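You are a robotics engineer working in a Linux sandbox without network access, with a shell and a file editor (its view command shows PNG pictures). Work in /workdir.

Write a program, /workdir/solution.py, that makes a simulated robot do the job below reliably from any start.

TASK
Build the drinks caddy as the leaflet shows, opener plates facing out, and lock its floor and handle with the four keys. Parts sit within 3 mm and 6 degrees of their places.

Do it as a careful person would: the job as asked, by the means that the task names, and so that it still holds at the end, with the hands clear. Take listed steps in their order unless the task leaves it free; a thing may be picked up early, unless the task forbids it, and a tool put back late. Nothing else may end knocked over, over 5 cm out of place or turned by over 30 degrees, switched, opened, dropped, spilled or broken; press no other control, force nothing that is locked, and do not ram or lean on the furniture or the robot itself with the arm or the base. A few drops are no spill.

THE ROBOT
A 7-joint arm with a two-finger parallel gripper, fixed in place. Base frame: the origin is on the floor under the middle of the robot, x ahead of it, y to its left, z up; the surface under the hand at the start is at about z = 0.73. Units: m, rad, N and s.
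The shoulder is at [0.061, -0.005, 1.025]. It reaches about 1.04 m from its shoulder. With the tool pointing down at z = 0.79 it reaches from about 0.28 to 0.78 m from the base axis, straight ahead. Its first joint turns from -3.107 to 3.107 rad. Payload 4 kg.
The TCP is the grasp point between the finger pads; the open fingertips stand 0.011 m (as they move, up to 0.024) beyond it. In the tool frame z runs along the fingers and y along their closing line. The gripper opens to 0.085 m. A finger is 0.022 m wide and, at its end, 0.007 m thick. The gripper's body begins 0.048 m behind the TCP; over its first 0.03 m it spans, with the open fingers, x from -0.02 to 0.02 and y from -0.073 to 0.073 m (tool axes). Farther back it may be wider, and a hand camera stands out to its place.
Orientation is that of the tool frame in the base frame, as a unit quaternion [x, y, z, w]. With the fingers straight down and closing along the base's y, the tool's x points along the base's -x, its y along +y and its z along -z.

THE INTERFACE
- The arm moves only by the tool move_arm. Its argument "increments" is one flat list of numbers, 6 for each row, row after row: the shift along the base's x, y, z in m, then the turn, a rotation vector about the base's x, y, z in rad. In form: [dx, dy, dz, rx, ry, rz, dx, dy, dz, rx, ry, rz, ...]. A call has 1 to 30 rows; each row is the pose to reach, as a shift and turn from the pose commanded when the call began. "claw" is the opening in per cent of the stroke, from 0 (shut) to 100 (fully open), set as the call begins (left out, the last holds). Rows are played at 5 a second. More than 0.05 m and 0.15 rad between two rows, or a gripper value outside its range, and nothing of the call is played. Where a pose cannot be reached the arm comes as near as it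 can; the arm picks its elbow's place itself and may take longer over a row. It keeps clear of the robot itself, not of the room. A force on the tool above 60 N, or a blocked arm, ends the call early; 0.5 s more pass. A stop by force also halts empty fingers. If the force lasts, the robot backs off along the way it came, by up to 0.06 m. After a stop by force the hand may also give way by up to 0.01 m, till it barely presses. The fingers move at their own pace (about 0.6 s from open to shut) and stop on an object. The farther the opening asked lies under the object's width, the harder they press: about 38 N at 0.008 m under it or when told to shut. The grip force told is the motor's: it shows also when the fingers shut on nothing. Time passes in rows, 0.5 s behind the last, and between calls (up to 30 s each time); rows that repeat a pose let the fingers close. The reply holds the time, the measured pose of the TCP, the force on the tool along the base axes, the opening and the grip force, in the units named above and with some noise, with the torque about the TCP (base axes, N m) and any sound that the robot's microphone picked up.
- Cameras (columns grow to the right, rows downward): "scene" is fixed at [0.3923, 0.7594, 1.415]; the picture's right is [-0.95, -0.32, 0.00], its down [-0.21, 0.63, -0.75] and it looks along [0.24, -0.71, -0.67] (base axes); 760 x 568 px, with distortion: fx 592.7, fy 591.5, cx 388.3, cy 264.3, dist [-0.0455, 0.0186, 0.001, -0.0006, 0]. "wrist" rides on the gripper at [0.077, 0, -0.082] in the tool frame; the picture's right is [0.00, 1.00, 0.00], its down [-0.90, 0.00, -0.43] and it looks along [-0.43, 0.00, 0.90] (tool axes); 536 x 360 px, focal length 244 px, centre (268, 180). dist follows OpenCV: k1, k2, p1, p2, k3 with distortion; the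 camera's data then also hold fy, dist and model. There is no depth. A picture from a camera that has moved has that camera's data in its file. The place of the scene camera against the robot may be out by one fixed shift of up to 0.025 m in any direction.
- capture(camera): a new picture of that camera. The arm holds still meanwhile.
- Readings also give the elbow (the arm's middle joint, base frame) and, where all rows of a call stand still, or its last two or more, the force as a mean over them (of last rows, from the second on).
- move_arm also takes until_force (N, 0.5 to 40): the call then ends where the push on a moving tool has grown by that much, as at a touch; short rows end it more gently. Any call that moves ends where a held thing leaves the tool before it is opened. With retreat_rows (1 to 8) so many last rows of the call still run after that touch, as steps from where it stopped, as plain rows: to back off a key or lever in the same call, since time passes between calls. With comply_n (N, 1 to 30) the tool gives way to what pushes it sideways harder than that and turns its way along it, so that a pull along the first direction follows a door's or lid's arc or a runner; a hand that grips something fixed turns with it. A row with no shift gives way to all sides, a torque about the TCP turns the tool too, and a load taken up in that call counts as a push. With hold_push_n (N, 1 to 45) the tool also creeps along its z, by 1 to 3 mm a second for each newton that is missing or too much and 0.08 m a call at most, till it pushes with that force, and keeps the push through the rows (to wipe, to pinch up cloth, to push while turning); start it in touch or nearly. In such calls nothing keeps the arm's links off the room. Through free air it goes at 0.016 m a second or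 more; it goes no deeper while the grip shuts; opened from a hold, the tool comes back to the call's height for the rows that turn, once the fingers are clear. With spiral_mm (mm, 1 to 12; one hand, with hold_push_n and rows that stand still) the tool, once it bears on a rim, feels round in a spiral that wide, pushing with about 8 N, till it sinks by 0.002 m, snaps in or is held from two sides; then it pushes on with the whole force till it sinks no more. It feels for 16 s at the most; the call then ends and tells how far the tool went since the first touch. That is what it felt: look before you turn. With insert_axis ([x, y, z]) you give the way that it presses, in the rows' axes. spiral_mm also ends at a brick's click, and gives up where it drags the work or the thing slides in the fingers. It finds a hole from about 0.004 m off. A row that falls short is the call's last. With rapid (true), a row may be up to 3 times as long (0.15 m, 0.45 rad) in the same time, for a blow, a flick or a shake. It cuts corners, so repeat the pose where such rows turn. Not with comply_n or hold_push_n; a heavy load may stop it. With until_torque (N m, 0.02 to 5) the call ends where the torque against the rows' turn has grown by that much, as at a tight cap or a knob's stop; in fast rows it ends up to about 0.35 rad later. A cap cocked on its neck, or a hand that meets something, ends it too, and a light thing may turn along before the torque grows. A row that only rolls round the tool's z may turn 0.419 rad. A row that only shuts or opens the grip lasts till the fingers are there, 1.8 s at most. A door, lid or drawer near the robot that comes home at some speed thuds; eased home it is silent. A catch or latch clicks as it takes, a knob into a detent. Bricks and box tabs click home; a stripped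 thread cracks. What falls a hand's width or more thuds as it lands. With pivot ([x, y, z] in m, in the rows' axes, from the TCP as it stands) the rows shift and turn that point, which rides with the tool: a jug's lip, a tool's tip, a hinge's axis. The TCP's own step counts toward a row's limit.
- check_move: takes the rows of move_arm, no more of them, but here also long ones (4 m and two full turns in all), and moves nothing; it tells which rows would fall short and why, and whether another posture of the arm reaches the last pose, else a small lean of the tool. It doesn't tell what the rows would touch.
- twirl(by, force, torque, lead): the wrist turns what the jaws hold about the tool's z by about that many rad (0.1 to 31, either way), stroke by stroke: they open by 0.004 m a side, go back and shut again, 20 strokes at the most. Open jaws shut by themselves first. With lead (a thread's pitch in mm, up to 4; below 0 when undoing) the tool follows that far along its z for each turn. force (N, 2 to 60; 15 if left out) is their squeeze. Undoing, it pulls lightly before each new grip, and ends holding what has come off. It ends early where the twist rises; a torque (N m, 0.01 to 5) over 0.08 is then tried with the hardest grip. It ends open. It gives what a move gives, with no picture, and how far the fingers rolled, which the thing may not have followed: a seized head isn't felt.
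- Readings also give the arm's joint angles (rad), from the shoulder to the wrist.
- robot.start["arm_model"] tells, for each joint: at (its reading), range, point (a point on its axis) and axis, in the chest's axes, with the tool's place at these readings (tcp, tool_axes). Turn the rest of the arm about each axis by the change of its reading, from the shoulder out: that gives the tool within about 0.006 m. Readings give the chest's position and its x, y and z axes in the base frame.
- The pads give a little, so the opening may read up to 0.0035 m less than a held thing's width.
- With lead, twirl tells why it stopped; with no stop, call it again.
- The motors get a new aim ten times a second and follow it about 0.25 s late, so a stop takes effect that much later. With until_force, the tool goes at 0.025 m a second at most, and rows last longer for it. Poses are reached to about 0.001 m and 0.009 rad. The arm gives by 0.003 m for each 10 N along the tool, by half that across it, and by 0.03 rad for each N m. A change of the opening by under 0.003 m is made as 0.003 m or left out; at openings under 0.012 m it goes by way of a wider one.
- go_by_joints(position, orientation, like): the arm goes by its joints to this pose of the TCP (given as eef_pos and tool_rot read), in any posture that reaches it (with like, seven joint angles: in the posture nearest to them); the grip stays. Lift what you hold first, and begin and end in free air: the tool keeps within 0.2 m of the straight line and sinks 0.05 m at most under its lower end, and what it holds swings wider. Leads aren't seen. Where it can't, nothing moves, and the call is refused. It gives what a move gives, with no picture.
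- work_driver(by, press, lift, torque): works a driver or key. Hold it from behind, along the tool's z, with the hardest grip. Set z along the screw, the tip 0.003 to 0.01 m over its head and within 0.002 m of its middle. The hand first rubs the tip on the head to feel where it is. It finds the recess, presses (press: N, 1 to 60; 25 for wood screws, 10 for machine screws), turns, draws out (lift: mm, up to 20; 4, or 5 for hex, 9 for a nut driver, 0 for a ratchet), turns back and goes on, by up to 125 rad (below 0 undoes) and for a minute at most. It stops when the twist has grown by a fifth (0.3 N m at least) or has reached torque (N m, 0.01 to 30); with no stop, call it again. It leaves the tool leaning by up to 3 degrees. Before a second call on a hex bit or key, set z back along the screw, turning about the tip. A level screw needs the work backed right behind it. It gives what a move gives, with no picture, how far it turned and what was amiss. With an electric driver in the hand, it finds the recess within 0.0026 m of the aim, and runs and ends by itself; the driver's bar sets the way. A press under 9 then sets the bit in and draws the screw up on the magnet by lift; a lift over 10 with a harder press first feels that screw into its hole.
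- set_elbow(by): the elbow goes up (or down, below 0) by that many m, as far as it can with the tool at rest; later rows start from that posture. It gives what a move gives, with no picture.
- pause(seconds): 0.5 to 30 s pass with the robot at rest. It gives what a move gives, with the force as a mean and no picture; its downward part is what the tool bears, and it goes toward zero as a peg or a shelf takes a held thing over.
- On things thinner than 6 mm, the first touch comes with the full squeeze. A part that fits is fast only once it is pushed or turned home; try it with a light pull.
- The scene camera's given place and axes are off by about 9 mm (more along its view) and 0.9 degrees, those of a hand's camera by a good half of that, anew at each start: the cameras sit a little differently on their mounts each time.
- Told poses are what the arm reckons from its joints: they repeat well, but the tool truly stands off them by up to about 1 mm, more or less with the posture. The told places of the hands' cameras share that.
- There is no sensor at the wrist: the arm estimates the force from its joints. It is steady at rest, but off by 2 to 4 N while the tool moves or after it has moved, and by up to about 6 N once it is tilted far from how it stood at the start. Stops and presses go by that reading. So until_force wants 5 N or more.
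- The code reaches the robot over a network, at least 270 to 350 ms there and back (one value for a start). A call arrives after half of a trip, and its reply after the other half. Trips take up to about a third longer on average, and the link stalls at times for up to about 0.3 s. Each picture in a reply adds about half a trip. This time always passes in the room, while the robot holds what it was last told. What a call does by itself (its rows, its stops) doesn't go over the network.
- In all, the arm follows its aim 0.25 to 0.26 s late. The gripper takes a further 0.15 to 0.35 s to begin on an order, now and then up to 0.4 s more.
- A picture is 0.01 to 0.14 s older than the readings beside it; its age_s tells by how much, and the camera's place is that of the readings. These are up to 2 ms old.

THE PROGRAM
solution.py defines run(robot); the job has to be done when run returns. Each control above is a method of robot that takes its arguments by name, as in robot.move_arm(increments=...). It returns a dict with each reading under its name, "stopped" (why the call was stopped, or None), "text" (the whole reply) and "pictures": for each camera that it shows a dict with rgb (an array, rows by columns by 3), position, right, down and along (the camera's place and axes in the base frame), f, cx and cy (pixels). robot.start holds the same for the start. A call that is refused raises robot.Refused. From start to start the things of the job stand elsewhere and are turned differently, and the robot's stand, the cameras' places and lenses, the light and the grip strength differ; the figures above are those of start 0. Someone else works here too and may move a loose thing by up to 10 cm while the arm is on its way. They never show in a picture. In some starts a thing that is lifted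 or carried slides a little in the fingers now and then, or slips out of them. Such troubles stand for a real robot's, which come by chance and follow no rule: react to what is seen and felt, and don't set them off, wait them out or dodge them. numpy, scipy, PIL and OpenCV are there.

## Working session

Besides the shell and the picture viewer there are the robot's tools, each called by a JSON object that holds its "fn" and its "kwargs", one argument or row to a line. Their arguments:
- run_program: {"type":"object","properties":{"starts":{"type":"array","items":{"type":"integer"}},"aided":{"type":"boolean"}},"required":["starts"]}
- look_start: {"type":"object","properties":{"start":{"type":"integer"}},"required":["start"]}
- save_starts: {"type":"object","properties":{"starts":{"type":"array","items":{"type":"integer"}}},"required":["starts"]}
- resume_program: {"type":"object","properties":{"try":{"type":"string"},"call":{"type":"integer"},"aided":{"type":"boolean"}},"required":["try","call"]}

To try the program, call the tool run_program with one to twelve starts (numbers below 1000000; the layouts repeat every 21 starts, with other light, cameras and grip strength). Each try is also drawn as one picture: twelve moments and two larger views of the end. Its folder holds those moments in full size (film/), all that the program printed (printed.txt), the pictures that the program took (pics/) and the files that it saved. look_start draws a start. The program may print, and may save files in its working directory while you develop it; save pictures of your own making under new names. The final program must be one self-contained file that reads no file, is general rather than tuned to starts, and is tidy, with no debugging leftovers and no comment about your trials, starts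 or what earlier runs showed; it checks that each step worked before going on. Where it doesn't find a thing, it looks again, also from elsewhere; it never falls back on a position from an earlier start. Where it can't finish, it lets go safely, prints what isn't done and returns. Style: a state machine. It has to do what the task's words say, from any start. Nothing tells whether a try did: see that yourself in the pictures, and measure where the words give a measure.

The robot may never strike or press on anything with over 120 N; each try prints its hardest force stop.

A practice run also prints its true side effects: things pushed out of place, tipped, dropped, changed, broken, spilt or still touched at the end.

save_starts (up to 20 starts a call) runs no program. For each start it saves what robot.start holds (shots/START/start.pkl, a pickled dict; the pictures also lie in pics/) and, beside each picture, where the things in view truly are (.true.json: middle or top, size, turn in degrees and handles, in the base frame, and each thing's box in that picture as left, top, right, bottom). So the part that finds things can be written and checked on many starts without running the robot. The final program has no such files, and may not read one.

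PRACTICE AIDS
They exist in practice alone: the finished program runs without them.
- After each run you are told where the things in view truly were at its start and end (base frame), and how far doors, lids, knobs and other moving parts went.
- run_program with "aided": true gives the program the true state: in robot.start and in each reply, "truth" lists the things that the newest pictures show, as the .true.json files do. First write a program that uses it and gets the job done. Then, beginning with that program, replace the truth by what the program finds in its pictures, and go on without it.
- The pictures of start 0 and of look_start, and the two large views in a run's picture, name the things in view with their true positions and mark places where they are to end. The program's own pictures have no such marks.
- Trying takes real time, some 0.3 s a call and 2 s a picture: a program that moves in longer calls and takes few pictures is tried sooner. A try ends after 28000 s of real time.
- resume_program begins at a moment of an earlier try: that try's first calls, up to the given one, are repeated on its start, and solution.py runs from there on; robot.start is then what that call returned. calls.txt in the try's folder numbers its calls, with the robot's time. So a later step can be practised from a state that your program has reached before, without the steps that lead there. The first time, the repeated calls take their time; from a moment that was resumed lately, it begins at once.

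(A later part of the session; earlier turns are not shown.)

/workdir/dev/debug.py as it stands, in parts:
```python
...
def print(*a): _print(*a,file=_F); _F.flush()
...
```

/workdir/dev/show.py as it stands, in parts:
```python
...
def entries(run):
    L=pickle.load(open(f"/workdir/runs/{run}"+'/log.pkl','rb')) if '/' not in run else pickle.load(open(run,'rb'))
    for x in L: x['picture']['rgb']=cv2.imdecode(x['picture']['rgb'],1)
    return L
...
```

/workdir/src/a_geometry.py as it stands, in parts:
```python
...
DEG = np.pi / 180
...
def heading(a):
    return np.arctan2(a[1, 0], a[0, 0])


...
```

```bash
cd /workdir; cat src/f_job.py
```

```text
# ---------------------------------------------------------------- the job

SURVEY = [(0.48, 0.15), (0.48, -0.17), (0.66, -0.17), (0.66, 0.15), (0.62, 0.45), (0.46, 0.47)]
SURVEY_OPENING = 30
UP = np.array([0.0, 0.0, 1.0])
LEADS = {"end": [(0, 0, 18)], "side": [(0, -75, 0), (0, 75, 0)], "cross divider": [(0, -72, 0), (0, 72, 0)],
         "handle": [(112, 0, 9)]}
NUDGES = [(0, 0), (0, 0), (-1.2, 0), (1.2, 0), (0, 1.2), (0, -1.2)]
SETBACKS = 12


def overhead(x, y, height=1.15, bearing=0.0, tilt=25.5):
    """The tool's pose that puts the camera at a point; with the usual tilt it looks straight down."""
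    rotation = (spin(z=bearing) @ spin(y=-tilt))[:3, :3] @ DOWN
    return pose(np.array([x, y, height]) - rotation @ CAMERA_MOUNT[:3, 3], rotation)


def swaying(mouth):
    """Depths and sideways offsets (mm) that spiral slowly through the mouth of an opening."""
    share = np.linspace(0, 1, 26)
    radius, angle = np.interp(share, (0, 0.2, 0.9, 1), (0, 1, 1.9, 0)), share * 8 * np.pi
    return list(zip(mouth - 1.5 + 6 * share, radius * np.cos(angle), radius * np.sin(angle)))


def searching(mouth, radius):
    """A closer and slower spiral, for an end that gives way to a blocked handle and falls back when it is free."""
    share = np.linspace(0, 1, 54)
    radius, angle = radius * np.interp(share, (0, 0.93, 1), (0, 1, 0)), share * 9 * np.pi
    return list(zip(mouth + 0.5 + 3.5 * share, radius * np.cos(angle), radius * np.sin(angle)))


def wriggling(length):
    """A stroke that nods and shakes, so that the handle does not bind in its hole."""
    beats = [(0, 1.3), (0, 0), (0, -1.1), (0, 0), (1.1, 0), (0, 0), (-1.1, 0), (0, 0)] * int(abs(length) // 14 + 1)
    return [(length * (k + 1) / len(beats), *beat) for k, beat in enumerate(beats)]


def straight(first, last, pace):
    return [(depth, 0, 0) for depth in np.linspace(first, last, int(np.ceil(abs(last - first) / pace)) + 1)[1:]]


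class Job:
    """The state machine: each state does its work and returns the next one."""

    def __init__(self, robot):
        self.arm, self.bench = Arm(robot), Bench()
        self.errand, self.hold = None, None
        self.exit, self.tries, self.setbacks = [], 0, 0

    # ------------------------------------------------------------ helpers

    def way(self):
        return [self.bench.seated(self.errand.seat, place) for place in self.errand.seat.way]

    def tool_for(self, place):
        return place @ inv(self.hold)

    def leads(self):
        """The points of the held part that enter first, in the tool's frame."""
        return apply(self.hold, np.array(LEADS.get(self.errand.part.kind, [(0, 0, 0)])) * MM)

    def pads(self):
        """The middle of the finger pads, in the tool's frame."""
        return shift(z=finger_swing(self.errand.grip.width)[1] - 10)

    def present_grip(self):
        grip = copy(self.errand.grip)
        grip.tool = inv(self.hold)
        return grip

    def retry(self, reason):
        self.tries += 1
        print("!! retry", reason)
        if self.tries >= len(NUDGES):
            raise Trouble(reason)

    def route(self, target, opening=None):
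        part = [self.errand.part] if self.hold is not None else []
        bodies = [bare_hand(round(self.arm.opening if part else opening))]
        bodies += [Solids([Thing(t.kind, self.hold)]) for t in part]
        space = Space(self.bench.others(*part), [t for t in self.bench.built if t not in part])
        return space.route(bodies, self.arm.tool, target)

    def follow(self, corners, opening=None):
        """Goes through the corners of a route, with the held part or with the fingers at `opening`."""
        self.exit = []
        for corner in corners:
            if max(apart(self.arm.tool, corner)) > 1:
                self.exit = [self.arm.tool]
                self.arm.move(corner, 0.045 if self.hold is None else 0.03)
                self.exit = []
            if self.hold is not None:
                self.check_hold()
            elif abs(self.arm.opening - opening) > 2:
                self.arm.set_opening(opening)

    def bring(self, place):
        """Carries the held part to a place, and looks at it before the way down."""
        self.follow(self.route(self.tool_for(place))[:-1])
        self.refit_hold(self.arm.look())
        self.follow(self.route(self.tool_for(place)))

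    def look_round(self):
        views = []
        for spot in SURVEY:
            self.follow(self.route(overhead(*spot), SURVEY_OPENING), SURVEY_OPENING)
            views.append(self.arm.look())
        return views

    def holding(self):
        return -4.5 < self.arm.opening - self.errand.grip.width < 2.5

    def check_hold(self):
        self.errand.part.place = self.arm.tool @ self.hold
        if not self.holding():
            raise Trouble(f"the {self.errand.part.kind} is not in the fingers")

    def close(self):
        """Grasps the part; the fingers centre it, and leave it as it stood between them otherwise."""
        grip = self.errand.grip
        resting = inv(self.arm.tool) @ self.errand.part.place
        self.arm.set_opening(0)
        self.hold = from_step(to_step(resting @ grip.tool) * (1, 0, 1, 0, 1, 0)) @ inv(grip.tool)
        self.check_hold()

    def let_go(self):
        self.arm.set_opening(self.errand.grip.loose)
        self.hold = None
        self.exit = [raised(self.arm.aim, self.errand.grip.approach)]

    def touch_down(self, height):
        """Lowers the held part onto the table, which levels it, and opens the fingers a little."""
        part = self.errand.part
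        self.exit = [self.arm.aim]
        if not self.arm.feel(-UP, [height - 4, height + 6], [4, 0.6], 7):
            raise Trouble(f"the {part.kind} does not meet the table")
        self.check_hold()
        if part.place[2, 3] - TABLE > 6 * MM:
            raise Trouble(f"the {part.kind} meets something above the table")
        self.let_go()
        part.place = levelled(part.place)

    def regrip(self, view):
        """Takes the part anew where it stands between the fingers."""
        part, grip = self.errand.part, self.errand.grip
        self.refit(view, [part])
        if max(apart(self.arm.tool, part.place @ grip.tool)) > 3:
            self.arm.move(part.place @ grip.tool, 0.008)
        self.close()

    def slide(self, places, pace):
        """Slides the held part over the table through some places, `pace` millimetres at a time."""
        places = [levelled(p) for p in [self.errand.part.place] + places]
        tool = inv(places[0]) @ raised(self.arm.aim, 0.2)
        if not self.arm.play([p @ tool for a, b in zip(places, places[1:]) for p in between(a, b, pace * MM, 0.7 * pace * DEG)]):
            raise Trouble(f"the {self.errand.part.kind} does not slide")
        self.check_hold()

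    def refit(self, view, things, shifts=(0,)):
        """Corrects the place of standing things that move as one; they may have slid by `shifts` along their x."""
        fit = fit_on_table([view], things, self.bench.others(*things), [(x, 0, 0, 0, 0, 0) for x in shifts])
        if fit.score < 0.55:
            raise Trouble(f"the {things[0].kind} is not where it was")
        fit.adopt()
        return fit

    def refit_caddy(self, view, shifts=(0,)):
        return self.refit(view, [t for t in self.bench.built if t is not self.errand.part], shifts)

    def refit_hold(self, view):
        """The part is taken to sit as it did, unless the picture shows that it has slid between the pads."""
        part = self.errand.part
        part.place = view.tool @ self.hold
        others = Solids(self.bench.others(part))
        down = view.tool[:3, :3].T @ -UP
        frame = view.tool @ self.pads() @ spin(y=np.arctan2(down[0], down[2]) / DEG)
        fit = Fit([view], [part], others, frame, [0.1, 0.15, 0.1, 0.1, 0.08, 0.1])
        seeds = [(0, 0)] + [(z, a) for z in (-8, 0, 8, 16, 24) for a in (0, -10, 10, -20, 20, -30, 30)] * bool(fit.score < 0.7)
        slid = max((Fit([view], [part], others, frame, [0.7, 0.15, 4, 0.1, 4, 0.1], {0: 2, 2: 5, 4: 6}, (0, 0, z, 0, a, 0))
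                    for z, a in seeds), key=lambda f: f.score - 0.002 * np.abs(f.offset).sum())
        print("    slid?", round(fit.score, 2), round(slid.score, 2), slid.offset)
        if slid.score > fit.score + 0.15:
            fit = slid
        part.place = fit.moved()[0].place
        self.hold = inv(view.tool) @ part.place
        return fit

    def refit_hole(self, view, shifts):
        """Places the caddy by the end that the handle is to pass; returns how far (mm) that end's hole leans away."""
        seat, part = self.errand.seat, self.errand.part
        run = self.bench.frame @ seat.mirror
        ends = sorted(self.bench.fitted("end"), key=lambda t: (inv(run) @ t.place)[0, 3])
        end = ends[seat.manner == "push"]
        foot = pose(end.place[:3, 3], run[:3, :3])
        fit = max((Fit([view], [end], Solids(self.bench.others(end)), foot, [2, 2, 0.3, 0.05, 3, 1.5], search, (x, 0, 0, 0, 0, 0))
                   for x in shifts for search in (None, {0: 5, 1: 3, 4: 5})), key=lambda f: f.score - 0.003 * abs(f.offset[0]))
        print("    hole", round(fit.score, 2), fit.count, fit.offset)
        if fit.score < 0.5:
            raise Trouble("the caddy is not where it was")
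        move = foot @ from_step(fit.offset * Fit.UNIT * (1, 1, 0, 0, 0, 1)) @ inv(foot)
        for thing in self.bench.built:
            if thing is not part:
                thing.place = move @ thing.place
        return (SILL + 9) * np.sin(fit.offset[4] * DEG)

    def sight(self, shifts=(0,)):
        """Measures the held part and its seat in one picture."""
        view = self.arm.look()
        self.refit_hold(view)
        if self.errand.part.kind == "handle":
            return self.refit_hole(view, shifts)
        self.refit_caddy(view)
        for handle in self.bench.fitted("handle"):
            self.refit(view, [handle])
        return 0.0

    def shortfall(self, lean=0.0):
        """How far (mm) the handle still has to go through a hole that leans away."""
        return -(inv(self.way()[-1]) @ self.errand.part.place)[0, 3] / MM + lean

    def advance(self, rows, origin, force):
        """Goes through depths and sideways offsets (mm) on the part's way in; returns False if it was stopped."""
        turned = np.eye(3) if self.errand.part.kind == "handle" else np.array([[0, 1, 0], [0, 0, 1], [-1, 0, 0]])
        axes = self.way()[-1][:3, :3] @ turned
        free = self.arm.play([pose(axes @ row * MM) @ origin for row in rows], until_force=force)
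        self.check_hold()
        return free

    def hold_serves(self):
        """Whether the part can be put in as it sits in the fingers."""
        part, grip = self.errand.part, self.errand.grip
        slip = np.abs(to_step(inv(self.pads()) @ self.hold @ grip.tool @ self.pads())) / Fit.UNIT
        space = Space(self.bench.others(part), [t for t in self.bench.built if t is not part])
        return slip.max() < (3 if part.kind == "key" else 7) and put_margin(space, part.kind, self.way(), self.present_grip()) > 2

    def entered(self, depth):
        """Whether the held part's leading points have come that far along their way in."""
        start, home = self.way()[-2:]
        run = (home[:3, 3] - start[:3, 3]) / np.linalg.norm(home[:3, 3] - start[:3, 3])
        gone = (apply(self.arm.tool, self.leads()) - apply(self.tool_for(start), self.leads())) @ run / MM
        print("    gone", gone, "of", round(depth, 1))
        return gone.min() > depth

    # ------------------------------------------------------------ states

    def survey(self):
        """Finds the floor, calibrates the hand camera on it, and finds everything else."""
        self.arm.move(raised(self.arm.tool, max(1.04 - self.arm.tool[2, 3], 0) / MM))
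        self.arm.swing_to(overhead(*SURVEY[0]))
        views = self.look_round()
        floor = find_floor(views)
        x, y = floor.place[:2, 3]
        for bearing, tilt in ((70, 20), (-70, 10)):
            self.arm.move(overhead(x - 0.03, y, 1.12, bearing, tilt))
            views.append(self.arm.look())
        calibrate(views, floor, [])
        self.bench.things, self.bench.built = [floor], [floor]
        take_stock(self.bench, views)
        self.follow(self.route(overhead(x + 0.03, y, 0.95, 0, 10), SURVEY_OPENING), SURVEY_OPENING)
        views.append(self.arm.look())
        calibrate(views, floor, self.bench.others(floor))
        centre_fingers(views)
        return self.choose

    def choose(self):
        if not self.bench.steps:
            return self.inspect
        self.errand = self.bench.next_errand()
        return self.approach

    def approach(self):
        part, grip, flip = self.errand.part, self.errand.grip, self.errand.flip
        part.place = part.place @ flip
        self.follow(self.route(raised(part.place @ grip.tool, grip.approach), grip.wide), grip.wide)
        view = self.arm.look()
        if self.errand.seat.manner == "push":
            self.refit_caddy(view)
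        self.refit(view, [part])
        self.arm.settle(raised(part.place @ grip.tool, grip.approach))
        return self.take

    def take(self):
        part, manner = self.errand.part, self.errand.seat.manner
        self.exit, self.tries = [self.arm.aim], 0
        if self.arm.feel(-UP, [self.errand.grip.approach], [5], 12):
            raise Trouble(f"the fingers met something at the {part.kind}")
        way = self.way()
        self.close()
        if manner == "drag":
            self.slide(way[-1:], 5)
            return self.leave
        return self.align if manner == "push" else self.lift

    def lift(self):
        self.arm.move(raised(self.arm.aim, 35), 0.012)
        self.check_hold()
        return self.carry

    def carry(self):
        self.bring(self.way()[0])
        return {"park": self.park, "slide": self.stand_end}.get(self.errand.seat.manner, self.align)

    def park(self):
        self.refit_hold(self.arm.look())
        self.arm.settle(self.tool_for(self.way()[0]))
        self.touch_down(32)
        return self.leave

    def leave(self):
        """Lets go of a part that stands on the table, and sees that it stays there."""
        part = self.errand.part
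        if self.hold is not None:
            self.let_go()
        self.arm.move(self.exit[0], 0.012)
        part.place = levelled(part.place)
        self.refit(self.arm.look(), [part])
        return self.choose

    def reseat(self):
        """Stands a part that sits badly in the fingers on the table, and takes it anew."""
        spot = self.bench.resting_spot(self.errand.part, [self.present_grip(), self.errand.grip])
        self.bring(raised(spot, 32))
        self.touch_down(32)
        self.regrip(self.arm.look())
        return self.lift

    def stand_end(self):
        """Stands the end on the table before its tenon and takes it anew, so that it is truly upright."""
        self.sight()
        self.arm.settle(self.tool_for(self.way()[0]), self.leads().mean(0))
        self.touch_down(32)
        view = self.arm.look()
        self.refit_caddy(view)
        self.regrip(view)
        return self.hook_end

    def hook_end(self):
        """Lays one wall of the mortise against the tenon and swings the other wall round its corner."""
        seat, before = self.errand.seat, self.bench.frame
        self.exit = [self.arm.aim, raised(self.arm.aim, 35)]
        moves = [(117, 3.5, 9), (107.3, 3.5, 9), (107.3, -1.5, 9), (105, -2.3, 0), (98, -1.6, -0.7)]
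        self.slide([before @ seat.mirror @ end_askew(seat.hand, *move) for move in moves], 1.5)
        self.refit_caddy(self.arm.look(), (0, -10 * seat.mirror[0, 0]))
        if abs((inv(before) @ self.bench.frame)[0, 3]) < 4 * MM:
            return self.slide_end
        self.retry(f"the {seat.name} does not go on its tenon")
        self.slide([self.errand.part.place @ shift(10)], 2)
        return self.hook_end

    def slide_end(self):
        self.slide([self.bench.frame @ self.errand.seat.home @ shift(x) for x in (26, -3)], 3)
        return self.release

    def align(self):
        self.sight()
        if self.errand.seat.manner != "push" and not self.hold_serves():
            self.retry(f"the {self.errand.part.kind} keeps sliding in the fingers")
            return self.reseat
        a, b = NUDGES[self.tries]
        nudge = shift(0, b, a) if self.errand.part.kind == "handle" else shift(a, b, 0)
        self.exit = [self.arm.aim]
        for _ in range(3):
            target, lead = self.tool_for(self.way()[1] @ nudge), self.leads().mean(0)
            error = np.linalg.norm(apply(target, lead) - apply(self.arm.tool, lead)) / MM
            self.arm.settle(target, lead)
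            if error < 2:
                break
            self.sight()
        return self.enter_hole if self.errand.part.kind == "handle" else self.insert

    def enter_hole(self):
        """Feels for the hole with the handle's tip; an end that leans away shows that the tip is blocked."""
        mouth, entry = self.errand.seat.mouths[0], self.arm.aim
        self.exit = [entry] + self.exit
        before = self.shortfall()
        self.advance(straight(0, mouth, 2) + searching(mouth, 2.2 if self.tries else 1.3) + straight(mouth + 4, mouth + 10, 2), entry, 10)
        lean = self.sight((0, 6))
        gone = before - self.shortfall(lean)
        print("    gone", round(gone - mouth, 1), "lean", round(lean, 1))
        if gone > mouth + 4.5:
            return self.thread if self.errand.seat.manner == "thread" else self.centre_handle
        self.retry(f"the {self.errand.seat.name} does not go in")
        self.arm.move(entry, 0.005)
        return self.align

    def thread(self):
        """Works the handle through the first end until it balances there."""
        stroke = self.shortfall()
        for _ in range(10):
            stroke = min(stroke, 40)
            self.advance(wriggling(stroke), self.arm.aim, 12)
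            stroke = self.shortfall(self.sight(np.linspace(0, stroke, 5)))
            print("    short", round(stroke, 1))
            if abs(stroke) < 2.5:
                return self.release
        raise Trouble("the handle binds in the first end")

    def centre_handle(self):
        """Lets the handle lie in both ends, measures it there and shifts it, until it stands out evenly."""
        part, grip = self.errand.part, self.errand.grip
        stroke = 8.0
        self.advance(wriggling(stroke), self.arm.aim, 12)
        for _ in range(8):
            self.let_go()
            view = self.arm.look()
            self.refit_caddy(view, np.linspace(0, stroke, 4) * self.errand.seat.mirror[0, 0])
            self.refit(view, [part], (0, -6, 6))
            stroke = self.shortfall()
            print("    short", round(stroke, 1))
            if abs(stroke) < 1:
                return self.release
            self.close()
            self.advance([(0, 0, 0.7)] + [(x, y, z + 0.7) for x, y, z in wriggling(stroke)] + [(stroke, 0, 0)], self.arm.aim, 12)
        raise Trouble("the handle does not come to the middle")

    def insert(self):
        """Goes in slowly, swaying at each mouth, and sees after each that the part has passed it."""
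        seat, kind = self.errand.seat, self.errand.part.kind
        start, home = self.way()[-2:]
        length = apart(start, home)[0]
        entry, depth, passed = self.arm.aim, 0.0, True
        self.exit = [entry] + self.exit
        for mouth in seat.mouths if kind != "key" or self.tries else []:
            beyond = min(mouth + 11, length)
            passed = self.advance(straight(depth, mouth - 1.5, 4) + swaying(mouth) + straight(mouth + 4.5, beyond, 2.5), entry, 15)
            depth = beyond
            if passed and kind != "key":
                self.sight()
                passed = self.entered(mouth + 5)
            if not passed:
                break
        if passed:
            rows = straight(0, 10, 1.5) if depth == 0 else []
            rows += straight(max(depth, 10), length - 4, 5) if length - depth > 4 else []
            rows += straight(length - 4, length + 3, 1.5) if seat.manner == "lower" else [(length, 0, 0)]
            self.advance(rows, entry, 15)
            if self.entered(length - 3.5):
                return self.release
        self.retry(f"the {seat.name} does not go in")
        self.arm.move(entry, 0.008)
        return self.align

    def release(self):
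        part, seat = self.errand.part, self.errand.seat
        back = self.tool_for(self.way()[0]) if part.kind == "key" else raised(self.arm.aim, self.errand.grip.approach)
        if self.hold is not None:
            self.let_go()
        part.place, self.exit = self.bench.seated(seat, seat.home), [back]
        self.arm.move(self.exit[0], 0.015)
        self.exit = []
        return self.check

    def check(self):
        part, seat = self.errand.part, self.errand.seat
        view = self.arm.look()
        self.refit_caddy(view)
        part.place = self.bench.seated(seat, seat.home)
        fit = Fit([view], [part], Solids(self.bench.others(part)), part.place, [2, 2, 3, 1, 1, 1], {0: 5, 1: 5, 2: 8})
        tight = Fit([view], [part], Solids(self.bench.others(part)), part.place, [.7, .7, .5, .3, .3, .3])
        print("    seated", round(tight.score, 2), round(fit.score, 2), fit.count, fit.offset.round(1))
        if part not in self.bench.built:
            self.bench.built.append(part)
        self.bench.steps.pop(0)
        return self.choose

    def inspect(self):
        x, y = self.bench.frame[:2, 3]
        self.follow(self.route(overhead(x - 0.1, y, 1.2), SURVEY_OPENING), SURVEY_OPENING)
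        self.arm.look()
        print("Done: the caddy is built and locked.")

    def recover(self):
        """Backs out into free air and looks the table over again."""
        if self.hold is not None and (not self.holding() or self.errand.seat.manner in ("push", "drag")):
            self.let_go()
        for place in self.exit:
            self.arm.play(glide(self.arm.aim, place, 0.01, 0.05))
        take_stock(self.bench, self.look_round(), self.errand.part if self.hold is not None else None)
        return self.choose if self.hold is None else self.reseat


def run(robot):
    job = Job(robot)
    state = job.survey
    while state:
        try:
            state = state()
        except Trouble as trouble:
            job.setbacks += 1
            state = job.recover
            if job.setbacks > 0:
                print("Not done:", trouble)
                return
```

```bash
cd /workdir; cat dev/debug.py dev/resume.py dev/show.py dev/lib.py s.sh d.sh; cat dev/mock.py
```

```text
# ================================================================ development only
import pickle, time, traceback
np.set_printoptions(precision=2, suppress=True, linewidth=200)
_F=open('dbg.txt','w'); _print=print
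def print(*a): _print(*a,file=_F); _F.flush()
LOG = []; TRUTH = {}; JOB = [None]; NCALL = [0]; LAST = [None]
def _kind(n): return n.replace('caddy ','').replace('tusk ','').replace('end rack','rack').replace('board rack','rack')
def _tplace(t):
    k=_kind(t['name']); p=on_table(*t['centre'][:2],t['yaw']*DEG); p[2,3]=t['foot_top_z'][0]
    if t['name']=='end rack': p=p@spin(z=180)
    if k=='leaflet': p=p@spin(z=90)@shift(-96.5)
    return p
def TRUTH_THINGS():
    return [Thing(_kind(t['name']),_tplace(t)) for t in TRUTH.values() if _kind(t['name']) in SHAPES]
class Spy:
    def __init__(s,r): s.r=r; s.start=r.start; s.Refused=r.Refused; s.t=0
    def rot(s,r):
        R=Rotation.from_quat(r['tool_rot']); d=(R*s.__dict__.get('R',R).inv()).as_rotvec()/DEG; s.R=R; return d.round(1)
    def __getattr__(s,n):
        def f(**k):
            r=getattr(s.r,n)(**k); NCALL[0]+=1
            if n=='capture':
                LAST[0]=r.get('truth')
                j=JOB[0]
                for t in r.get('truth') or []:
                    if 'yaw' in t and 'size' in t:
                        if len(LOG)<9: TRUTH[(t['name'],tuple(t['centre']))]=t
                        elif _kind(t['name']) in SHAPES and j.bench.things:
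                            q=_tplace(t); pc=r['pictures'][k['camera']]
                            tool=pose(pc['position'],np.c_[pc['right'],pc['down'],pc['along']])@inv(CAMERA_MOUNT)
                            d=min([apart(tool@j.hold if j.hold is not None and o is j.errand.part else o.place,q)[0] for o in j.bench.things if o.kind==_kind(t['name'])] or [0])
                            if d>4.5+5*(t['name']=='caddy leaflet'): print(f"    ?? {t['name']} is {d:.0f} mm off the model: {t['centre']} yaw {t['yaw']} tilt {t['tilt']}")
                LOG.append(dict(picture=r['pictures'][k['camera']],camera=k['camera'],opening=j.arm.opening,mount=j.arm.lens.mount,zoom=j.arm.lens.zoom,truth=r.get('truth'),call=NCALL[0],
                    things=[(t.kind,t.place.copy(),t in j.bench.built) for t in j.bench.things],hold=j.hold,
                    part=j.bench.things.index(j.errand.part) if j.errand and j.errand.part in j.bench.things else None,state=getattr(j,'dbg',''),seat=j.errand and j.errand.seat.name))
                print(f'    [{NCALL[0]}] picture {len(LOG)-1}')
            elif n!='check_move':
                s.t=r['time_s']
                inc=np.reshape(k.get('increments',[0]*6),(-1,6))
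                print(f"    [{NCALL[0]}] {r['time_s']:.0f}s {n[:4]} {len(inc)} {inc[-1]/Fit.UNIT} {' '.join(f'{a[0]}{b:.0f}' for a,b in k.items() if a in('claw','until_force'))} -> {r['eef_pos']} R{s.rot(r)} F{r['contact_force']} T{r['ft_torque']} w{r['gripper_width']*1000:.1f} el{r['elbow'][2]:.2f} {(r['stopped'] or '')[:60]}")
            return r
        return f
def _wrap(cls,name):
    f=getattr(cls,name)
    def g(self,*a,**k):
        r=f(self,*a,**k)
        if r is not None and hasattr(r,'score'):
            print(f'    {name} {r.things[0].kind} x{len(r.things)} score {r.score:.2f} n{r.count} off {r.offset}')
            LOG[-1]['after']=[(t.kind,t.place.copy(),t in self.bench.built) for t in self.bench.things]
        return r
    setattr(cls,name,g)
for _n in ('refit','refit_hold'): _wrap(Job,_n)
def _relative():
    T=[t for t in LAST[0] or [] if 'yaw' in t and 'size' in t]; fl=[t for t in T if t['name']=='caddy floor']
    if not fl: return
    p=_tplace(fl[0]); p=p@HALF_TURN if p[1,0]<0 else p
    o=f"  truth floor {fl[0]['centre']} {fl[0]['yaw']} t{fl[0]['tilt']}:"
    for t in T:
        q=inv(p)@_tplace(t)
        if t is not fl[0] and np.abs(q[:2,3]).max()<0.135 and _kind(t['name']) not in('key block','rack'): o+=f" {_kind(t['name'])}{(q[:3,3]/MM).round(0).astype(int).tolist()}/{heading(q)/DEG:.0f}/t{t['tilt']}"
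    print(o)
def _state(name):
    f=getattr(Job,name)
    def g(self):
        self.dbg=name; JOB[0]=self
        e=self.errand
        print(f"  {name}" if name!='approach' else f"== {e.seat.name}: {e.part.kind} at {e.part.place[:3,3].round(3).tolist()} merit {e.merit:.1f} grip {to_step(e.grip.tool)[:3]/MM} z {e.grip.tool[:3,2]}")
        try: r=f(self)
        except Trouble as t: print('!! trouble in',name,':',t); raise
        if name in('check',): _relative()
        return r
    setattr(Job,name,g)
for _n in STATES: _state(_n)
_run=run
def run(robot):
    t0=time.process_time()
    try: _run(Spy(robot))
    except Exception: _print(traceback.format_exc()[-600:]); print(traceback.format_exc())
    finally:
        for x in LOG: x['picture']=dict(x['picture'],rgb=cv2.imencode('.png',x['picture']['rgb'])[1])
        pickle.dump(LOG,open('log.pkl','wb')); print('cpu',round(time.process_time()-t0))
        _print(''.join(l for l in open('dbg.txt') if l.startswith(('Not','Done')))[-500:])
def _resume(self):
    """resume just after a check or leave picture"""
    JOB[0]=self; R=RESUME; b=self.bench
    LOG.extend([dict(picture=dict(rgb=np.zeros((2,2,3),np.uint8)))]*9)
    b.things=[Thing(k,np.array(p)) for k,p,_ in R['things']]
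    b.built=[t for t,x in zip(b.things,R['things']) if x[2]]
    b.ground=Ground()
    self.arm.lens.mount=np.array(R['mount']); self.arm.lens.zoom=R['zoom']
    if R['state']=='check':
        if b.things[R['part']] not in b.built: b.built.append(b.things[R['part']])
        while b.steps.pop(0)[0].name!=R['seat']: pass
    return self.choose
Job.survey=_resume
from lib import *
def entries(run):
    L=pickle.load(open(f"/workdir/runs/{run}"+'/log.pkl','rb')) if '/' not in run else pickle.load(open(run,'rb'))
    for x in L: x['picture']['rgb']=cv2.imdecode(x['picture']['rgb'],1)
    return L
def view_of(x):
    ln=Lens(); ln.mount=x['mount']; ln.zoom=x.get('zoom',1); return View(x['picture'],x['opening'],ln)
def things_of(x,key='after'): return [Thing(k,p) for k,p,b in x.get(key) or x['things']]
if __name__=='__main__':
    run=sys.argv[1]; L=entries(run+'/' if 0 else run); ims=[]; sc=2 if len(sys.argv)<=6 else 1
    for a in sys.argv[2:]:
        x=L[int(a.rstrip('rb'))]; v=view_of(x)
        ims.append(draw(v,[] if a[-1]=='r' else things_of(x,'things' if a[-1]=='b' else 'after'),sc=sc))
    sheet(ims)
import glob,pickle,time,sys
for f in sorted(glob.glob('/workdir/src/*.py')): exec(compile(open(f).read(),f,'exec'))
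np.set_printoptions(precision=2,suppress=True,linewidth=200)
TABLE_TOP = Thing("table", on_table(0.6, 0, 0), Shape().solid(2, rectangle(-600, 600, -1200, 1200), -90, 0, 3000))
def survey_logs():
    out={}
    for d in glob.glob('/workdir/runs/00[678]_start*')+glob.glob('/workdir/runs/*_svy*'):
        out[int(d.split('start')[1])]=d
    return dict(sorted(out.items()))
def load(d):
    L=pickle.load(open(d+'/log.pkl','rb'))
    T={}
    for x in L:
        for t in x.get('truth') or []:
            if 'yaw' in t and 'size' in t: T[(t['name'],tuple(t['centre']))]=t
    things=[]
    for t in T.values():
        k=t['name'].replace('caddy ','').replace('tusk ','').replace('end rack','rack').replace('board rack','rack')
        if k not in SHAPES: continue
        p=on_table(*t['centre'][:2],t['yaw']*DEG); p[2,3]=t['foot_top_z'][0]
        if t['name']=='end rack': p=p@spin(z=180)
        if k=='leaflet': p=p@spin(z=90)@shift(-96.5)
        things.append(Thing(k,p))
    ln=Lens(); V=[View(x['pictures']['wrist'],x['gripper_width']*1000,ln) for x in L[1:] if 'wrist' in x['pictures']]
    return V,things
def draw(view,things,others=(),sc=2,box=None):
    im=cv2.resize(view.rgb,None,fx=sc,fy=sc,interpolation=cv2.INTER_CUBIC).clip(0,255); im=((im/255)**0.8*255).astype(np.uint8)
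    for t in things:
        g=Samples(view,[t],Solids([o for o in list(things)+list(others) if o is not t and o.kind!='hand']),3)
        if not g.count: continue
        ok=g.match(np.zeros(g.count),0.8)[1]>0.2
        for u,o in zip(g.pixels,ok): cv2.circle(im,tuple(np.rint(((u+0.5)*sc-0.5)*16).astype(int).tolist()),14,(0,255,0) if o else (255,0,255),-1,cv2.LINE_AA,4)
    if box: im=im[box[1]*sc:box[3]*sc,box[0]*sc:box[2]*sc]
    return im
def sheet(ims,W=2150,name='/workdir/pics/a.png'):
    x=y=h=0; pl=[]
    for im in ims:
        if x+im.shape[1]>W: x=0;y+=h+2;h=0
        pl.append((x,y)); x+=im.shape[1]+2; h=max(h,im.shape[0])
    M=np.zeros((y+h,max(a+im.shape[1] for (a,b),im in zip(pl,ims)),3),np.uint8)
    for (a,b),im in zip(pl,ims): M[b:b+im.shape[0],a:a+im.shape[1]]=im
    cv2.imwrite(name,M[...,::-1])
#!/bin/bash
# s.sh run : short story of each try
for d in /workdir/runs/$1*; do echo "--- $(basename $d)"; grep -E "^==|  short |lean|!!|^Not|^Done|^cpu|^>>" $d/dbg.txt | sed 's/: [a-z ]* at \[.*/;/; s/^== //; s/.s spot on the table/-park/' | tr -s ' ' | tr '\n' ' ' | sed 's/\[ /[/g; s/ \]/]/g' | cut -c1-${2:-1100}; echo; done
#!/bin/bash
# d.sh run from-pattern count
grep -A${3:-30} -m1 -- "$2" /workdir/runs/$1/dbg.txt | tr -s ' ' | sed 's/\[ /[/g; s/ \]/]/g; s/ -\?0\. / 0 /g; s/ -\?0\. / 0 /g' | cut -c1-190
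"""crude offline stand-in: kinematic arm, flat-shaded renderer, parts stick to the hand"""
import sys,os,pickle,numpy as np,cv2
from scipy.spatial import HalfspaceIntersection, ConvexHull
import lib
from lib import *
COL={'floor':(235,195,140),'end':(150,105,55),'side':(225,185,125),'cross divider':(95,40,35),'short divider':(235,205,150),'handle':(235,210,160),'key':(85,55,42),'rack':(110,90,75),'key block':(120,100,85),'leaflet':(225,225,220),'hand':(35,35,35)}
def render(cam,things,f=244.1,S=1):
    W,H=536,360; im=np.zeros((H,W,3),np.float32); im[:]=(125,130,135); Z=np.full((H,W),9.,np.float32)
    for t in things:
        M=inv(cam)@t.place; sols=t.shape.solids[:9] if t.kind=='hand' else t.shape.solids
        for planes,pts in sols:
            P=apply(M,pts); 
            if P[:,2].max()<0.01: continue
            u=P[:,:2]/np.maximum(P[:,2:],0.005)*f+(268,180)
            x0,y0=np.clip(np.floor(u.min(0)),0,(W,H)).astype(int); x1,y1=np.clip(np.ceil(u.max(0))+1,0,(W,H)).astype(int)
            if x1<=x0 or y1<=y0: continue
            n=planes[:,:3]@M[:3,:3].T; d=planes[:,3]+n@M[:3,3]
            X,Y=np.meshgrid((np.arange(x0,x1)-268)/f,(np.arange(y0,y1)-180)/f); R=np.stack([X,Y,np.ones_like(X)],-1).astype(np.float32)
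            k=R@n.T.astype(np.float32); k[np.abs(k)<1e-9]=1e-9; tt=d.astype(np.float32)/k
            en=np.where(k<0,tt,0); i=en.argmax(-1); en=en.max(-1); le=np.where(k>0,tt,9).min(-1)
            m=(en<le)&(en>0)&(en<Z[y0:y1,x0:x1]); nw=planes[:,:3]@t.place[:3,:3].T
            sh=(0.62+0.38*nw[:,2]+0.13*nw[:,0]+0.07*nw[:,1])[i]
            if t.kind in('floor','handle','key block'):
                L=apply(inv(M),R*en[...,None])/MM
                for hx in ((-92.5,92.5) if t.kind!='key block' else (-66,-22,22,66)): sh=np.where((abs(L[...,0]-hx)<6.1)&(abs(L[...,1])<6.1),0.15,sh)
            Z[y0:y1,x0:x1][m]=en[m]; im[y0:y1,x0:x1][m]=sh[m][:,None]*COL[t.kind]
    return np.clip(cv2.GaussianBlur(im,(0,0),0.8)+np.random.randn(H,W,3)*1.5,0,255).astype(np.uint8)
class Mock:
    class Refused(Exception): pass
    def __init__(s,start,events=None):
        V,s.T=load(survey_logs()[start]); s.tool=pose((0.5,0.1,1.02),DOWN); s.w=85.2; s.held=None; s.t=0; s.events=events or (lambda m,n:None); s.n=0
        s.start=s.reply(); s.start['truth']=s.truth(); s.worst=99
    def truth(s):
        nm={'floor':'caddy floor'}; out=[]
        for t in s.T:
            p=t.place@shift(96.5)@spin(z=-90) if t.kind=='leaflet' else t.place
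            out.append(dict(name=nm.get(t.kind,t.kind),centre=p[:3,3].round(4).tolist(),yaw=heading(p)/DEG,size=0,tilt=round(np.degrees(np.arccos(min(p[2,2],1)))),foot_top_z=[p[2,3],0]))
        return out
    def reply(s,stop=None):
        s.t+=1.5; s.n+=1; s.events(s,s.n)
        return dict(stopped=stop,text='',time_s=s.t,eef_pos=s.tool[:3,3].round(4).tolist(),tool_rot=Rotation.from_matrix(s.tool[:3,:3]).as_quat().round(3).tolist(),contact_force=[0,0,0],ft_torque=[0,0,0],gripper_width=s.w/1000,gripper_force=0,elbow=[0,0,1.4],pictures={})
    def go_by_joints(s,position,orientation,like): s.tool=pose(position,Rotation.from_quat(orientation).as_matrix()); return s.reply()
    def pause(s,seconds): return s.reply()
    def grip(s,w):
        if s.held and w>s.w:
            p=s.held.place
            if s.held.kind=='short divider' and 0.78<p[2,3]<0.8: p[2,3]=0.778
            if abs(p[2,3]-TABLE)<0.003 and p[2,2]>0.97: s.held.place=on_table(*p[:2,3],heading(p))
            fl=[t for t in s.T if t.kind=='floor'][0]
            for st in leaflet_steps():
                for se in st:
                    for f in (np.eye(4),HALF_TURN):
                        for f2 in (np.eye(4),HALF_TURN):
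                            h=fl.place@f@se.home@f2
                            if se.kind==s.held.kind and max(apart(h,s.held.place))<(1.5 if se.kind=='handle' else 5): s.held.place=h
            s.held=None
        if w<s.w and not s.held:
            for t in s.T:
                ys=np.arange(-s.w/2,s.w/2,0.1); inside=np.zeros(len(ys),bool)
                for dx in (-8,0,8):
                  for dz in (3,9):
                    P=apply(s.tool,np.c_[ys*0+dx,ys,ys*0+finger_swing(s.w)[1]-dz]*MM)
                    for pl in Solids([t]).planes: inside|=((P@pl[:,:3].T-pl[:,3]).max(1)<0)
                if inside.any() and np.ptp(ys[inside])>w:
                    t.place=pose(-s.tool[:3,1]*(ys[inside].max()+ys[inside].min())/2*MM)@t.place
                    H=inv(s.tool)@t.place; a=H[:3,np.abs(H[1,:3]).argmax()]; a=a*np.sign(a[1]); c=shift(z=finger_swing(s.w)[1]-6)
                    H=c@pose(rotation=turn(np.cross(a,[0,1,0])))@inv(c)@H; t.place=s.tool@H
                    s.held=t; s.H=H; s.w=min((6,8,11,18,26,28,48,50,72),key=lambda x:abs(x-np.ptp(ys[inside])+0.7)); return
        if not s.held: s.w=w
    def move_arm(s,increments,claw=None,until_force=None,**k):
        R=np.reshape(increments,(-1,6)); assert 1<=len(R)<=30
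        d=np.diff(np.vstack([np.zeros(6),R]),axis=0)
        if np.linalg.norm(d[:,:3],axis=1).max()>0.05: raise s.Refused('long row')
        if claw is not None: s.grip(claw*0.852)
        t0=s.tool; other=Solids([t for t in s.T if t is not s.held]+[TABLE_TOP])
        for r in R:
            new=stepped(t0,r)
            if reach_margin(new)<-3: print('MOCK out of reach',s.n,reach_margin(new))
            g=other.gap(bare_hand(round(s.w)),new)/MM
            if g<0 and not until_force: print('MOCK hand hits',s.n,round(g,1))
            if s.held:
                p=new@s.H; low=min(q[:,2].min() for q in Solids([Thing(s.held.kind,p)]).points)
                if low<TABLE-1e-5 and until_force and r[2]<-1e-3:
                    s.tool=raised(new,(TABLE-low)/MM); s.held.place=s.tool@s.H; return s.reply('force')
                fl=[t for t in s.T if t.kind=='floor'][0]; q=(inv(fl.place)@p)[:3,3]/MM
                home={'key':2 if q[2]<100 else 168.3,'side':24,'cross divider':48}.get(s.held.kind)
                if home and until_force and r[2]<-1e-3 and abs(q[0])<100 and abs(q[1])<80 and q[2]<home:
                    s.tool=raised(new,home-q[2]); s.held.place=s.tool@s.H; return s.reply('force')
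                s.held.place=p
            s.tool=new
        return s.reply()
    def capture(s,camera):
        cam=s.tool@CAMERA_MOUNT; s.n+=1
        rgb=render(cam@from_step(np.array([2,-3,4,.2,-.3,.2])*Fit.UNIT),s.T+[Thing('hand',s.tool,hand_shape(s.w))])
        return dict(truth=s.truth(),pictures={'wrist':dict(rgb=rgb,position=cam[:3,3],right=cam[:3,0],down=cam[:3,1],along=cam[:3,2],f=244.1,cx=268,cy=180)})
def play(start,events=None):
    d=f'/workdir/runs/mock{start}'; os.makedirs(d,exist_ok=True); os.chdir(d)
    g={}; exec(compile(open('/workdir/solution.py').read(),'solution.py','exec'),g); m=Mock(start,events); g['run'](m); return m
if __name__=='__main__':
    for a in sys.argv[1:]: t0=time.time(); m=play(int(a)); print('mock',a,m.n,'calls',round(time.time()-t0),'s')
```

View /workdir/start0/pics/000_scene.png

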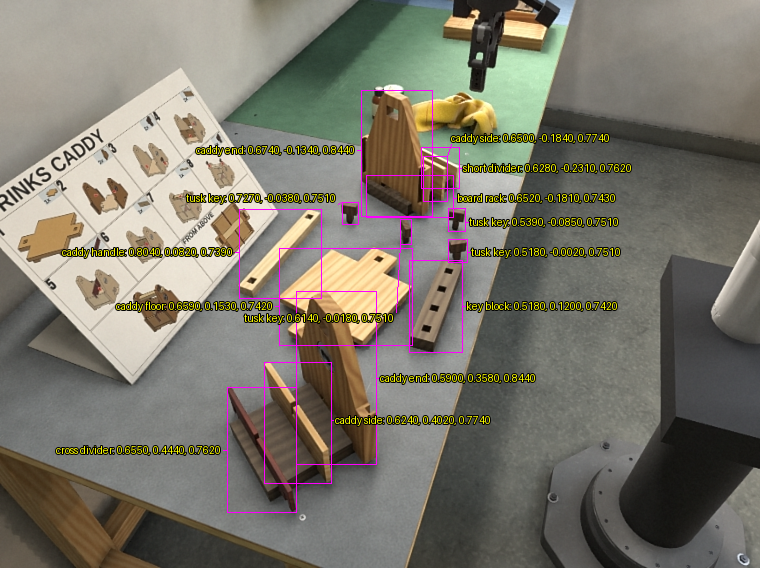

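```bash
cd /workdir; ls runs | tr '\n' ' '; ./d.sh 019_start58 "== right floor key" 75
```

```text
002_start1 003_start4 004_start4 005_start3 006_start0 006_start10 006_start12 006_start14 006_start4 006_start5 007_start1 007_start15 007_start18 007_start2 007_start6 007_start7 007_start8 007_start9 008_start11 008_start13 008_start16 008_start17 008_start19 008_start3 009_start1 009_start14 009_start9 010_start1 011_start1 011_start14 011_start16 012_start1 012_start14 012_start16 012_start3 013_start1 013_start14 013_start16 013_start3 014_start1 014_start14 014_start16 014_start4 015_start1 015_start14 015_start16 015_start4 016_start22 016_start25 016_start35 016_start37 017_start35 017_start42 017_start47 017_start58 018_start58 019_start35 019_start58 019_start64 019_start67 019_start72 019_start76 mock0 mock1 mock14 mock16 mock4 mock5 == right floor key: key at [0.397, -0.222, 0.73] merit 5.9 grip [16.64 0 49.77] z [-0.45 0 -0.89]
 [124] 201s move 4 [0.61 0.47 160.74 -0.06 -0.03 0.09] -> [0.5275, 0.1715, 0.979] R[0.2 -0.1 0.1] F[-0.9, -0.5, -0.6] T[0.34, -0.06, 0.01] w37.3 el1.34 
 [125] 202s move 1 [0. 0 0 0 0 0.] c49 -> [0.5275, 0.1714, 0.9791] R[-0.2 0.1 -0.1] F[-1.0, -0.4, -1.0] T[0.3, -0.08, 0.02] w42.1 el1.34 
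 [126] 206s move 9 [-115.95 -385.9 0.23 -0.04 0.18 -59.05] -> [0.4122, -0.2129, 0.9789] R[0. 0 -59.2] F[-2.2, -0.1, -1.5] T[0.31, -0.12, 0.11] w42.1 el1.39 
 [127] 207s move 4 [-0.15 -0.39 -159.74 0.02 0.06 0.07] -> [0.4125, -0.2138, 0.8193] R[-0. 0.1 -0.] F[-1.3, -1.9, 0.7] T[0.63, 0.08, -0.19] w42.1 el1.33 
 [128] picture 34
 refit key x1 score 0.95 n74 off [-0.8 0.14 0.03 0 0 -0.14]
 [129] 210s move 1 [-0.99 -0.4 0.14 0 0 0.] -> [0.4102, -0.2148, 0.8193] R[0. -0.1 0.] F[-0.2, -0.6, 0.6] T[0.53, 0.09, -0.12] w42.1 el1.33 
 take
 [130] 212s move 8 [0. 0 -40. 0 0 0.] u12 -> [0.4105, -0.2152, 0.7792] R[0.1 0.1 -0.] F[-1.1, -0.8, -0.1] T[0.7, 0.05, -0.03] w42.1 el1.31 
 [131] 214s move 1 [0. 0 0 0 0 0.] c0 -> [0.4112, -0.2149, 0.7789] R[0.3 0 0.1] F[1.5, 0.8, 2.2] T[0.28, 0.22, 0.1] w28.1 el1.31 
 lift
 [132] 215s move 3 [0. 0 35. 0 0 -0.] -> [0.4102, -0.2149, 0.8146] R[0. 0 0.] F[-1.1, -1.4, -2.7] T[0.48, 0.2, -0.05] w28.1 el1.33 
 carry
 [133] 217s move 2 [-0.32 -0.1 44.67 0.21 -0.03 -0.03] -> [0.4108, -0.2153, 0.8594] R[0. 0 0.] F[-0.4, -0.6, -1.3] T[0.58, 0.31, -0.15] w28.1 el1.35 
 [134] 221s move 18 [103.54 141.04 -0.06 -0.09 0.3 -121.] -> [0.5137, -0.0741, 0.8581] R[0. 0.3 -121.1] F[-1.9, -2.0, -0.2] T[0.62, -0.36, -0.11] w28.1 el1.35 
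 [135] picture 35
 slid? 0.38 0.98 [-1.85 0.05 -0.67 -0.02 -0.22 0.]
 refit_hold key x1 score 0.98 n64 off [-1.85 0.05 -0.67 -0.02 -0.22 0.]
 [136] 223s move 2 [0.01 -1.77 -40.31 -0.23 0 0.02] -> [0.5142, -0.0762, 0.8182] R[0. 0 -0.1] F[-1.5, -2.3, 1.3] T[0.41, -0.21, 0.09] w28.1 el1.33 
 align
 [137] picture 36
 slid? 0.98 0.98 [-1.46 0.02 0.59 -0.01 -0.68 0.]
 refit_hold key x1 score 0.98 n64 off [-0. 0.05 -0.03 -0.02 -0.01 0.]
 refit floor x4 score 0.86 n195 off [0.49 1.67 -0.3 0 0 1.43]
 [138] 225s move 1 [1.85 15.07 -11.92 -0.09 -0.01 1.47] -> [0.5154, -0.061, 0.8058] R[-0.4 -0.2 1.8] F[0.1, -1.7, 1.6] T[0.39, 0.0, 0.17] w28.1 el1.33 
 [139] 226s move 1 [-0.03 0.09 0.23 0 0 0.] -> [0.5158, -0.0608, 0.8073] R[0. 0 -0.2] F[-1.2, -1.9, 0.1] T[0.56, -0.23, 0.05] w28.1 el1.33 
 [140] picture 37
 slid? 0.94 0.95 [-1.05 -0.15 0.58 0.04 -1.98 0.]
 refit_hold key x1 score 0.94 n64 off [0. -0.05 0 0.01 -0.01 0.]
 refit floor x4 score 0.86 n222 off [-2.18 -2.18 0.55 0 0 -1.18]
 [141] 227s move 1 [-0.09 -2.2 -0.24 0.02 0.13 -1.23] -> [0.5155, -0.0631, 0.8071] R[0.1 0 -1.] F[0.2, -0.1, -1.1] T[0.3, 0.06, 0.14] w28.1 el1.33 
 [142] 228s move 1 [-0.1 0.01 -0.18 0 0 0.] -> [0.5153, -0.0632, 0.8062] R[0. 0 0.] F[-0.8, 0.7, -0.2] T[0.12, -0.04, 0.29] w28.1 el1.33 
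 insert
 [143] 231s move 15 [0. 0 -29. 0 0 0.] u15 -> [0.5154, -0.0631, 0.8028] R[0.3 0.1 0.1] F[-0.7, 0.2, 1.6] T[0.07, -0.11, 0.22] w28.1 el1.32 stopped in row 8: the force on the tool changed by 
 gone [3.64] of 22.5
!! retry the right floor key does not go in
 [144] 232s move 1 [0.03 0.03 3.63 -0.27 0.06 -0.2] -> [0.5156, -0.0632, 0.806] R[-0.3 0.5 -0.5] F[-1.5, -0.7, 0.2] T[0.26, -0.08, -0.2] w28.1 el1.33 
 align
 [145] picture 38
 slid? 0.89 0.89 [-0.98 0.01 0.37 -0.01 -0.41 -0.]
 refit_hold key x1 score 0.89 n64 off [-0.01 0.05 -0.02 -0.02 0 -0.]
 refit floor x4 score 0.86 n218 off [0.09 -0.14 0.49 0 0 -0.06]
 [146] 233s move 1 [0.49 0.25 0.24 0 0 0.] -> [0.5156, -0.0631, 0.8058] R[0. 0 0.] F[-1.5, -0.8, 0.3] T[0.28, -0.09, -0.2] w28.1 el1.32 
 insert
 [147] 240s move 30 [0. 0 -15. 0 0 0.] u15 -> [0.516, -0.0626, 0.8016] R[0.1 -0.3 0.2] F[-1.3, -2.7, 3.1] T[0.53, -0.03, 0.02] w28.1 el1.32 stopped in row 30: the force on the tool changed b
!! retry the right floor key does not go in
 [148] 241s move 1 [-0.14 -0.33 4.71 -0.06 0.1 -0.04] -> [0.5157, -0.0638, 0.8063] R[-0.3 0.3 -0.] F[-1.4, 0.4, -1.3] T[0.12, -0.25, -0.01] w28.1 el1.33 
 align
 [149] picture 39
 slid? 0.56 0.86 [1.32 0.14 -2.14 -0.06 3.24 0.]
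 refit_hold key x1 score 0.86 n65 off [1.32 0.14 -2.14 -0.06 3.24 0.]
 refit floor x4 score 0.86 n215 off [0.03 0.21 0.51 0 0 0.27]
!! retry the key keeps sliding in the fingers
 reseat
 [150] 243s move 1 [-0.04 -0.96 21.78 -0.21 0.28 0.1] -> [0.5155, -0.0633, 0.8279] R[-0.2 0.3 -0.] F[-0.6, -2.5, -1.6] T[0.72, -0.17, -0.09] w28.1 el1.34 
 [151] 244s move 2 [-10.37 -40.85 0.06 3.52 -0.96 -6.95] -> [0.5053, -0.1052, 0.8275] R[3.5 -1.1 -7.1] F[-1.6, -0.7, 0.2] T[0.38, -0.08, -0.03] w28.1 el1.33 
 [152] picture 40
 slid? 0.94 0.95 [-1.69 -0.07 0.41 -0.02 0.42 0.01]
 refit_hold key x1 score 0.94 n64 off [-0.03 -0.06 -0.07 -0.01 0 0.01]
 [153] 245s move 1 [-0.06 0.12 -19.89 0.01 -0.02 0.07] -> [0.5055, -0.1051, 0.808] R[-0. 0 0.1] F[-0.4, -1.1, -0.1] T[0.28, -0.04, 0.14] w28.1 el1.32 
 [154] 249s move 24 [0. 0 -38. 0 0 0.] u7 -> [0.5054, -0.1043, 0.7771] R[0. 0 0.] F[0.7, -1.7, 2.5] T[0.28, 0.02, 0.31] w28.1 el1.31 stopped in row 16: the force on the tool changed by as mu
 [155] 251s move 1 [0. 0 0 0 0 0.] c43 -> [0.5053, -0.1043, 0.777] R[0. 0 0.] F[0.6, -1.6, 1.8] T[0.26, 0.03, 0.3] w37.3 el1.30 
 [156] picture 41
 refit key x1 score 0.95 n24 off [-0.92 -0.02 -0.03 0 0 -3.96]
 [157] 252s move 1 [-1.1 1.46 2.67 -2.77 0.71 -3.98] -> [0.5039, -0.1033, 0.7794] R[-2.7 0.9 -4.1] F[-0.8, -1.0, -1.8] T[0.47, -0.25, 0.17] w37.3 el1.32 
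 [158] 254s move 1 [0. 0 0 0 0 0.] c0 -> [0.5039, -0.1034, 0.7795] R[-0.1 0 -0.1] F[-1.1, -1.6, -1.5] T[0.47, -0.24, 0.1] w28.4 el1.32 
 lift
 [159] 255s move 3 [0. 0 35. 0 0 -0.] -> [0.5042, -0.1033, 0.8146] R[0. 0.1 0.2] F[-1.2, -1.3, -3.2] T[0.58, -0.11, -0.05] w28.4 el1.34 
 carry
 [160] picture 42
 slid? 0.91 0.87 [-1.41 0.01 -0.13 -0.03 0.63 0.01]
 refit_hold key x1 score 0.91 n65 off [-0.09 0.05 -0.25 -0.02 -0.02 0.]
 [161] 257s move 2 [11.1 26.15 4.5 0 -0.14 11.19] -> [0.5153, -0.0765, 0.8188] R[-0.2 -0.3 11.] F[-1.4, -1.9, -0.5] T[0.42, -0.61, 0.04] w28.4 el1.33 
 align
 [162] picture 43
```

```bash
cd /workdir/dev; python show.py 019_start58 34 35 36 37; python - <<'E'
from show import *
L=entries('019_start58')
for i in (33,34,35,36,37,38,39,41,43,44):
    x=L[i]; print(i,x['state'],[(t['name'],t['centre'],t['yaw'],t['tilt']) for t in x['truth'] if t['name'] in('caddy floor',) or (t['name']=='tusk key' and t['centre'][1]<0.0)], [(k,p[:3,3].round(4).tolist(),round(heading(p)/DEG,1)) for k,p,b in (x.get('after') or x['things']) if k=='floor'])
E
```

```text
33 check [('caddy floor', [0.521, 0.048, 0.742], -93.0, 0), ('tusk key', [0.452, -0.14, 0.751], -149.0, 0), ('tusk key', [0.397, -0.222, 0.751], 28.0, 0), ('tusk key', [0.388, -0.086, 0.751], -103.0, 0)] [('floor', [0.5208, 0.0482, 0.73], np.float64(86.8))]
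34 approach [('caddy floor', [0.521, 0.048, 0.742], -93.0, 0), ('tusk key', [0.452, -0.14, 0.751], -149.0, 0), ('tusk key', [0.397, -0.222, 0.751], 28.0, 0), ('tusk key', [0.388, -0.086, 0.751], -103.0, 0)] [('floor', [0.5208, 0.0482, 0.73], np.float64(86.8))]
35 carry [('caddy floor', [0.521, 0.048, 0.742], -93.0, 0), ('tusk key', [0.452, -0.14, 0.751], -149.0, 0), ('tusk key', [0.514, -0.058, 0.831], -93.0, 1), ('tusk key', [0.388, -0.086, 0.751], -103.0, 0)] [('floor', [0.5208, 0.0482, 0.73], np.float64(86.8))]
36 align [('caddy floor', [0.521, 0.048, 0.742], -93.0, 0), ('tusk key', [0.452, -0.14, 0.751], -149.0, 0), ('tusk key', [0.514, -0.06, 0.791], -93.0, 1), ('tusk key', [0.388, -0.086, 0.751], -103.0, 0)] [('floor', [0.5191, 0.0488, 0.73], np.float64(88.2))]
37 align [('caddy floor', [0.521, 0.048, 0.742], -93.0, 0), ('tusk key', [0.452, -0.14, 0.751], -149.0, 0), ('tusk key', [0.516, -0.045, 0.779], -91.0, 0), ('tusk key', [0.388, -0.086, 0.751], -103.0, 0)] [('floor', [0.5212, 0.0466, 0.73], np.float64(87.1))]
38 align [('caddy floor', [0.521, 0.048, 0.742], -93.0, 0), ('tusk key', [0.452, -0.14, 0.751], -149.0, 0), ('tusk key', [0.516, -0.047, 0.778], -93.0, 1), ('tusk key', [0.388, -0.086, 0.751], -103.0, 0)] [('floor', [0.5214, 0.0467, 0.73], np.float64(87.0))]
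39 align [('caddy floor', [0.521, 0.048, 0.742], -93.0, 0), ('tusk key', [0.452, -0.14, 0.751], -149.0, 0), ('tusk key', [0.516, -0.049, 0.779], -93.0, 4), ('tusk key', [0.388, -0.086, 0.751], -103.0, 0)] [('floor', [0.5212, 0.0467, 0.73], np.float64(87.3))]
41 reseat [('caddy floor', [0.521, 0.048, 0.742], -93.0, 0), ('tusk key', [0.452, -0.14, 0.751], -149.0, 0), ('tusk key', [0.508, -0.088, 0.751], -100.0, 0), ('tusk key', [0.388, -0.086, 0.751], -103.0, 0)] [('floor', [0.5212, 0.0467, 0.73], np.float64(87.3))]
43 align [('caddy floor', [0.521, 0.048, 0.742], -93.0, 0), ('tusk key', [0.452, -0.14, 0.751], -149.0, 0), ('tusk key', [0.516, -0.061, 0.79], -95.0, 1), ('tusk key', [0.388, -0.086, 0.751], -103.0, 0)] [('floor', [0.5212, 0.0469, 0.73], np.float64(87.1))]
44 align [('caddy floor', [0.521, 0.048, 0.742], -93.0, 0), ('tusk key', [0.452, -0.14, 0.751], -149.0, 0), ('tusk key', [0.517, -0.048, 0.778], -95.0, 1), ('tusk key', [0.388, -0.086, 0.751], -103.0, 0)] [('floor', [0.5211, 0.0468, 0.73], np.float64(87.3))]
```

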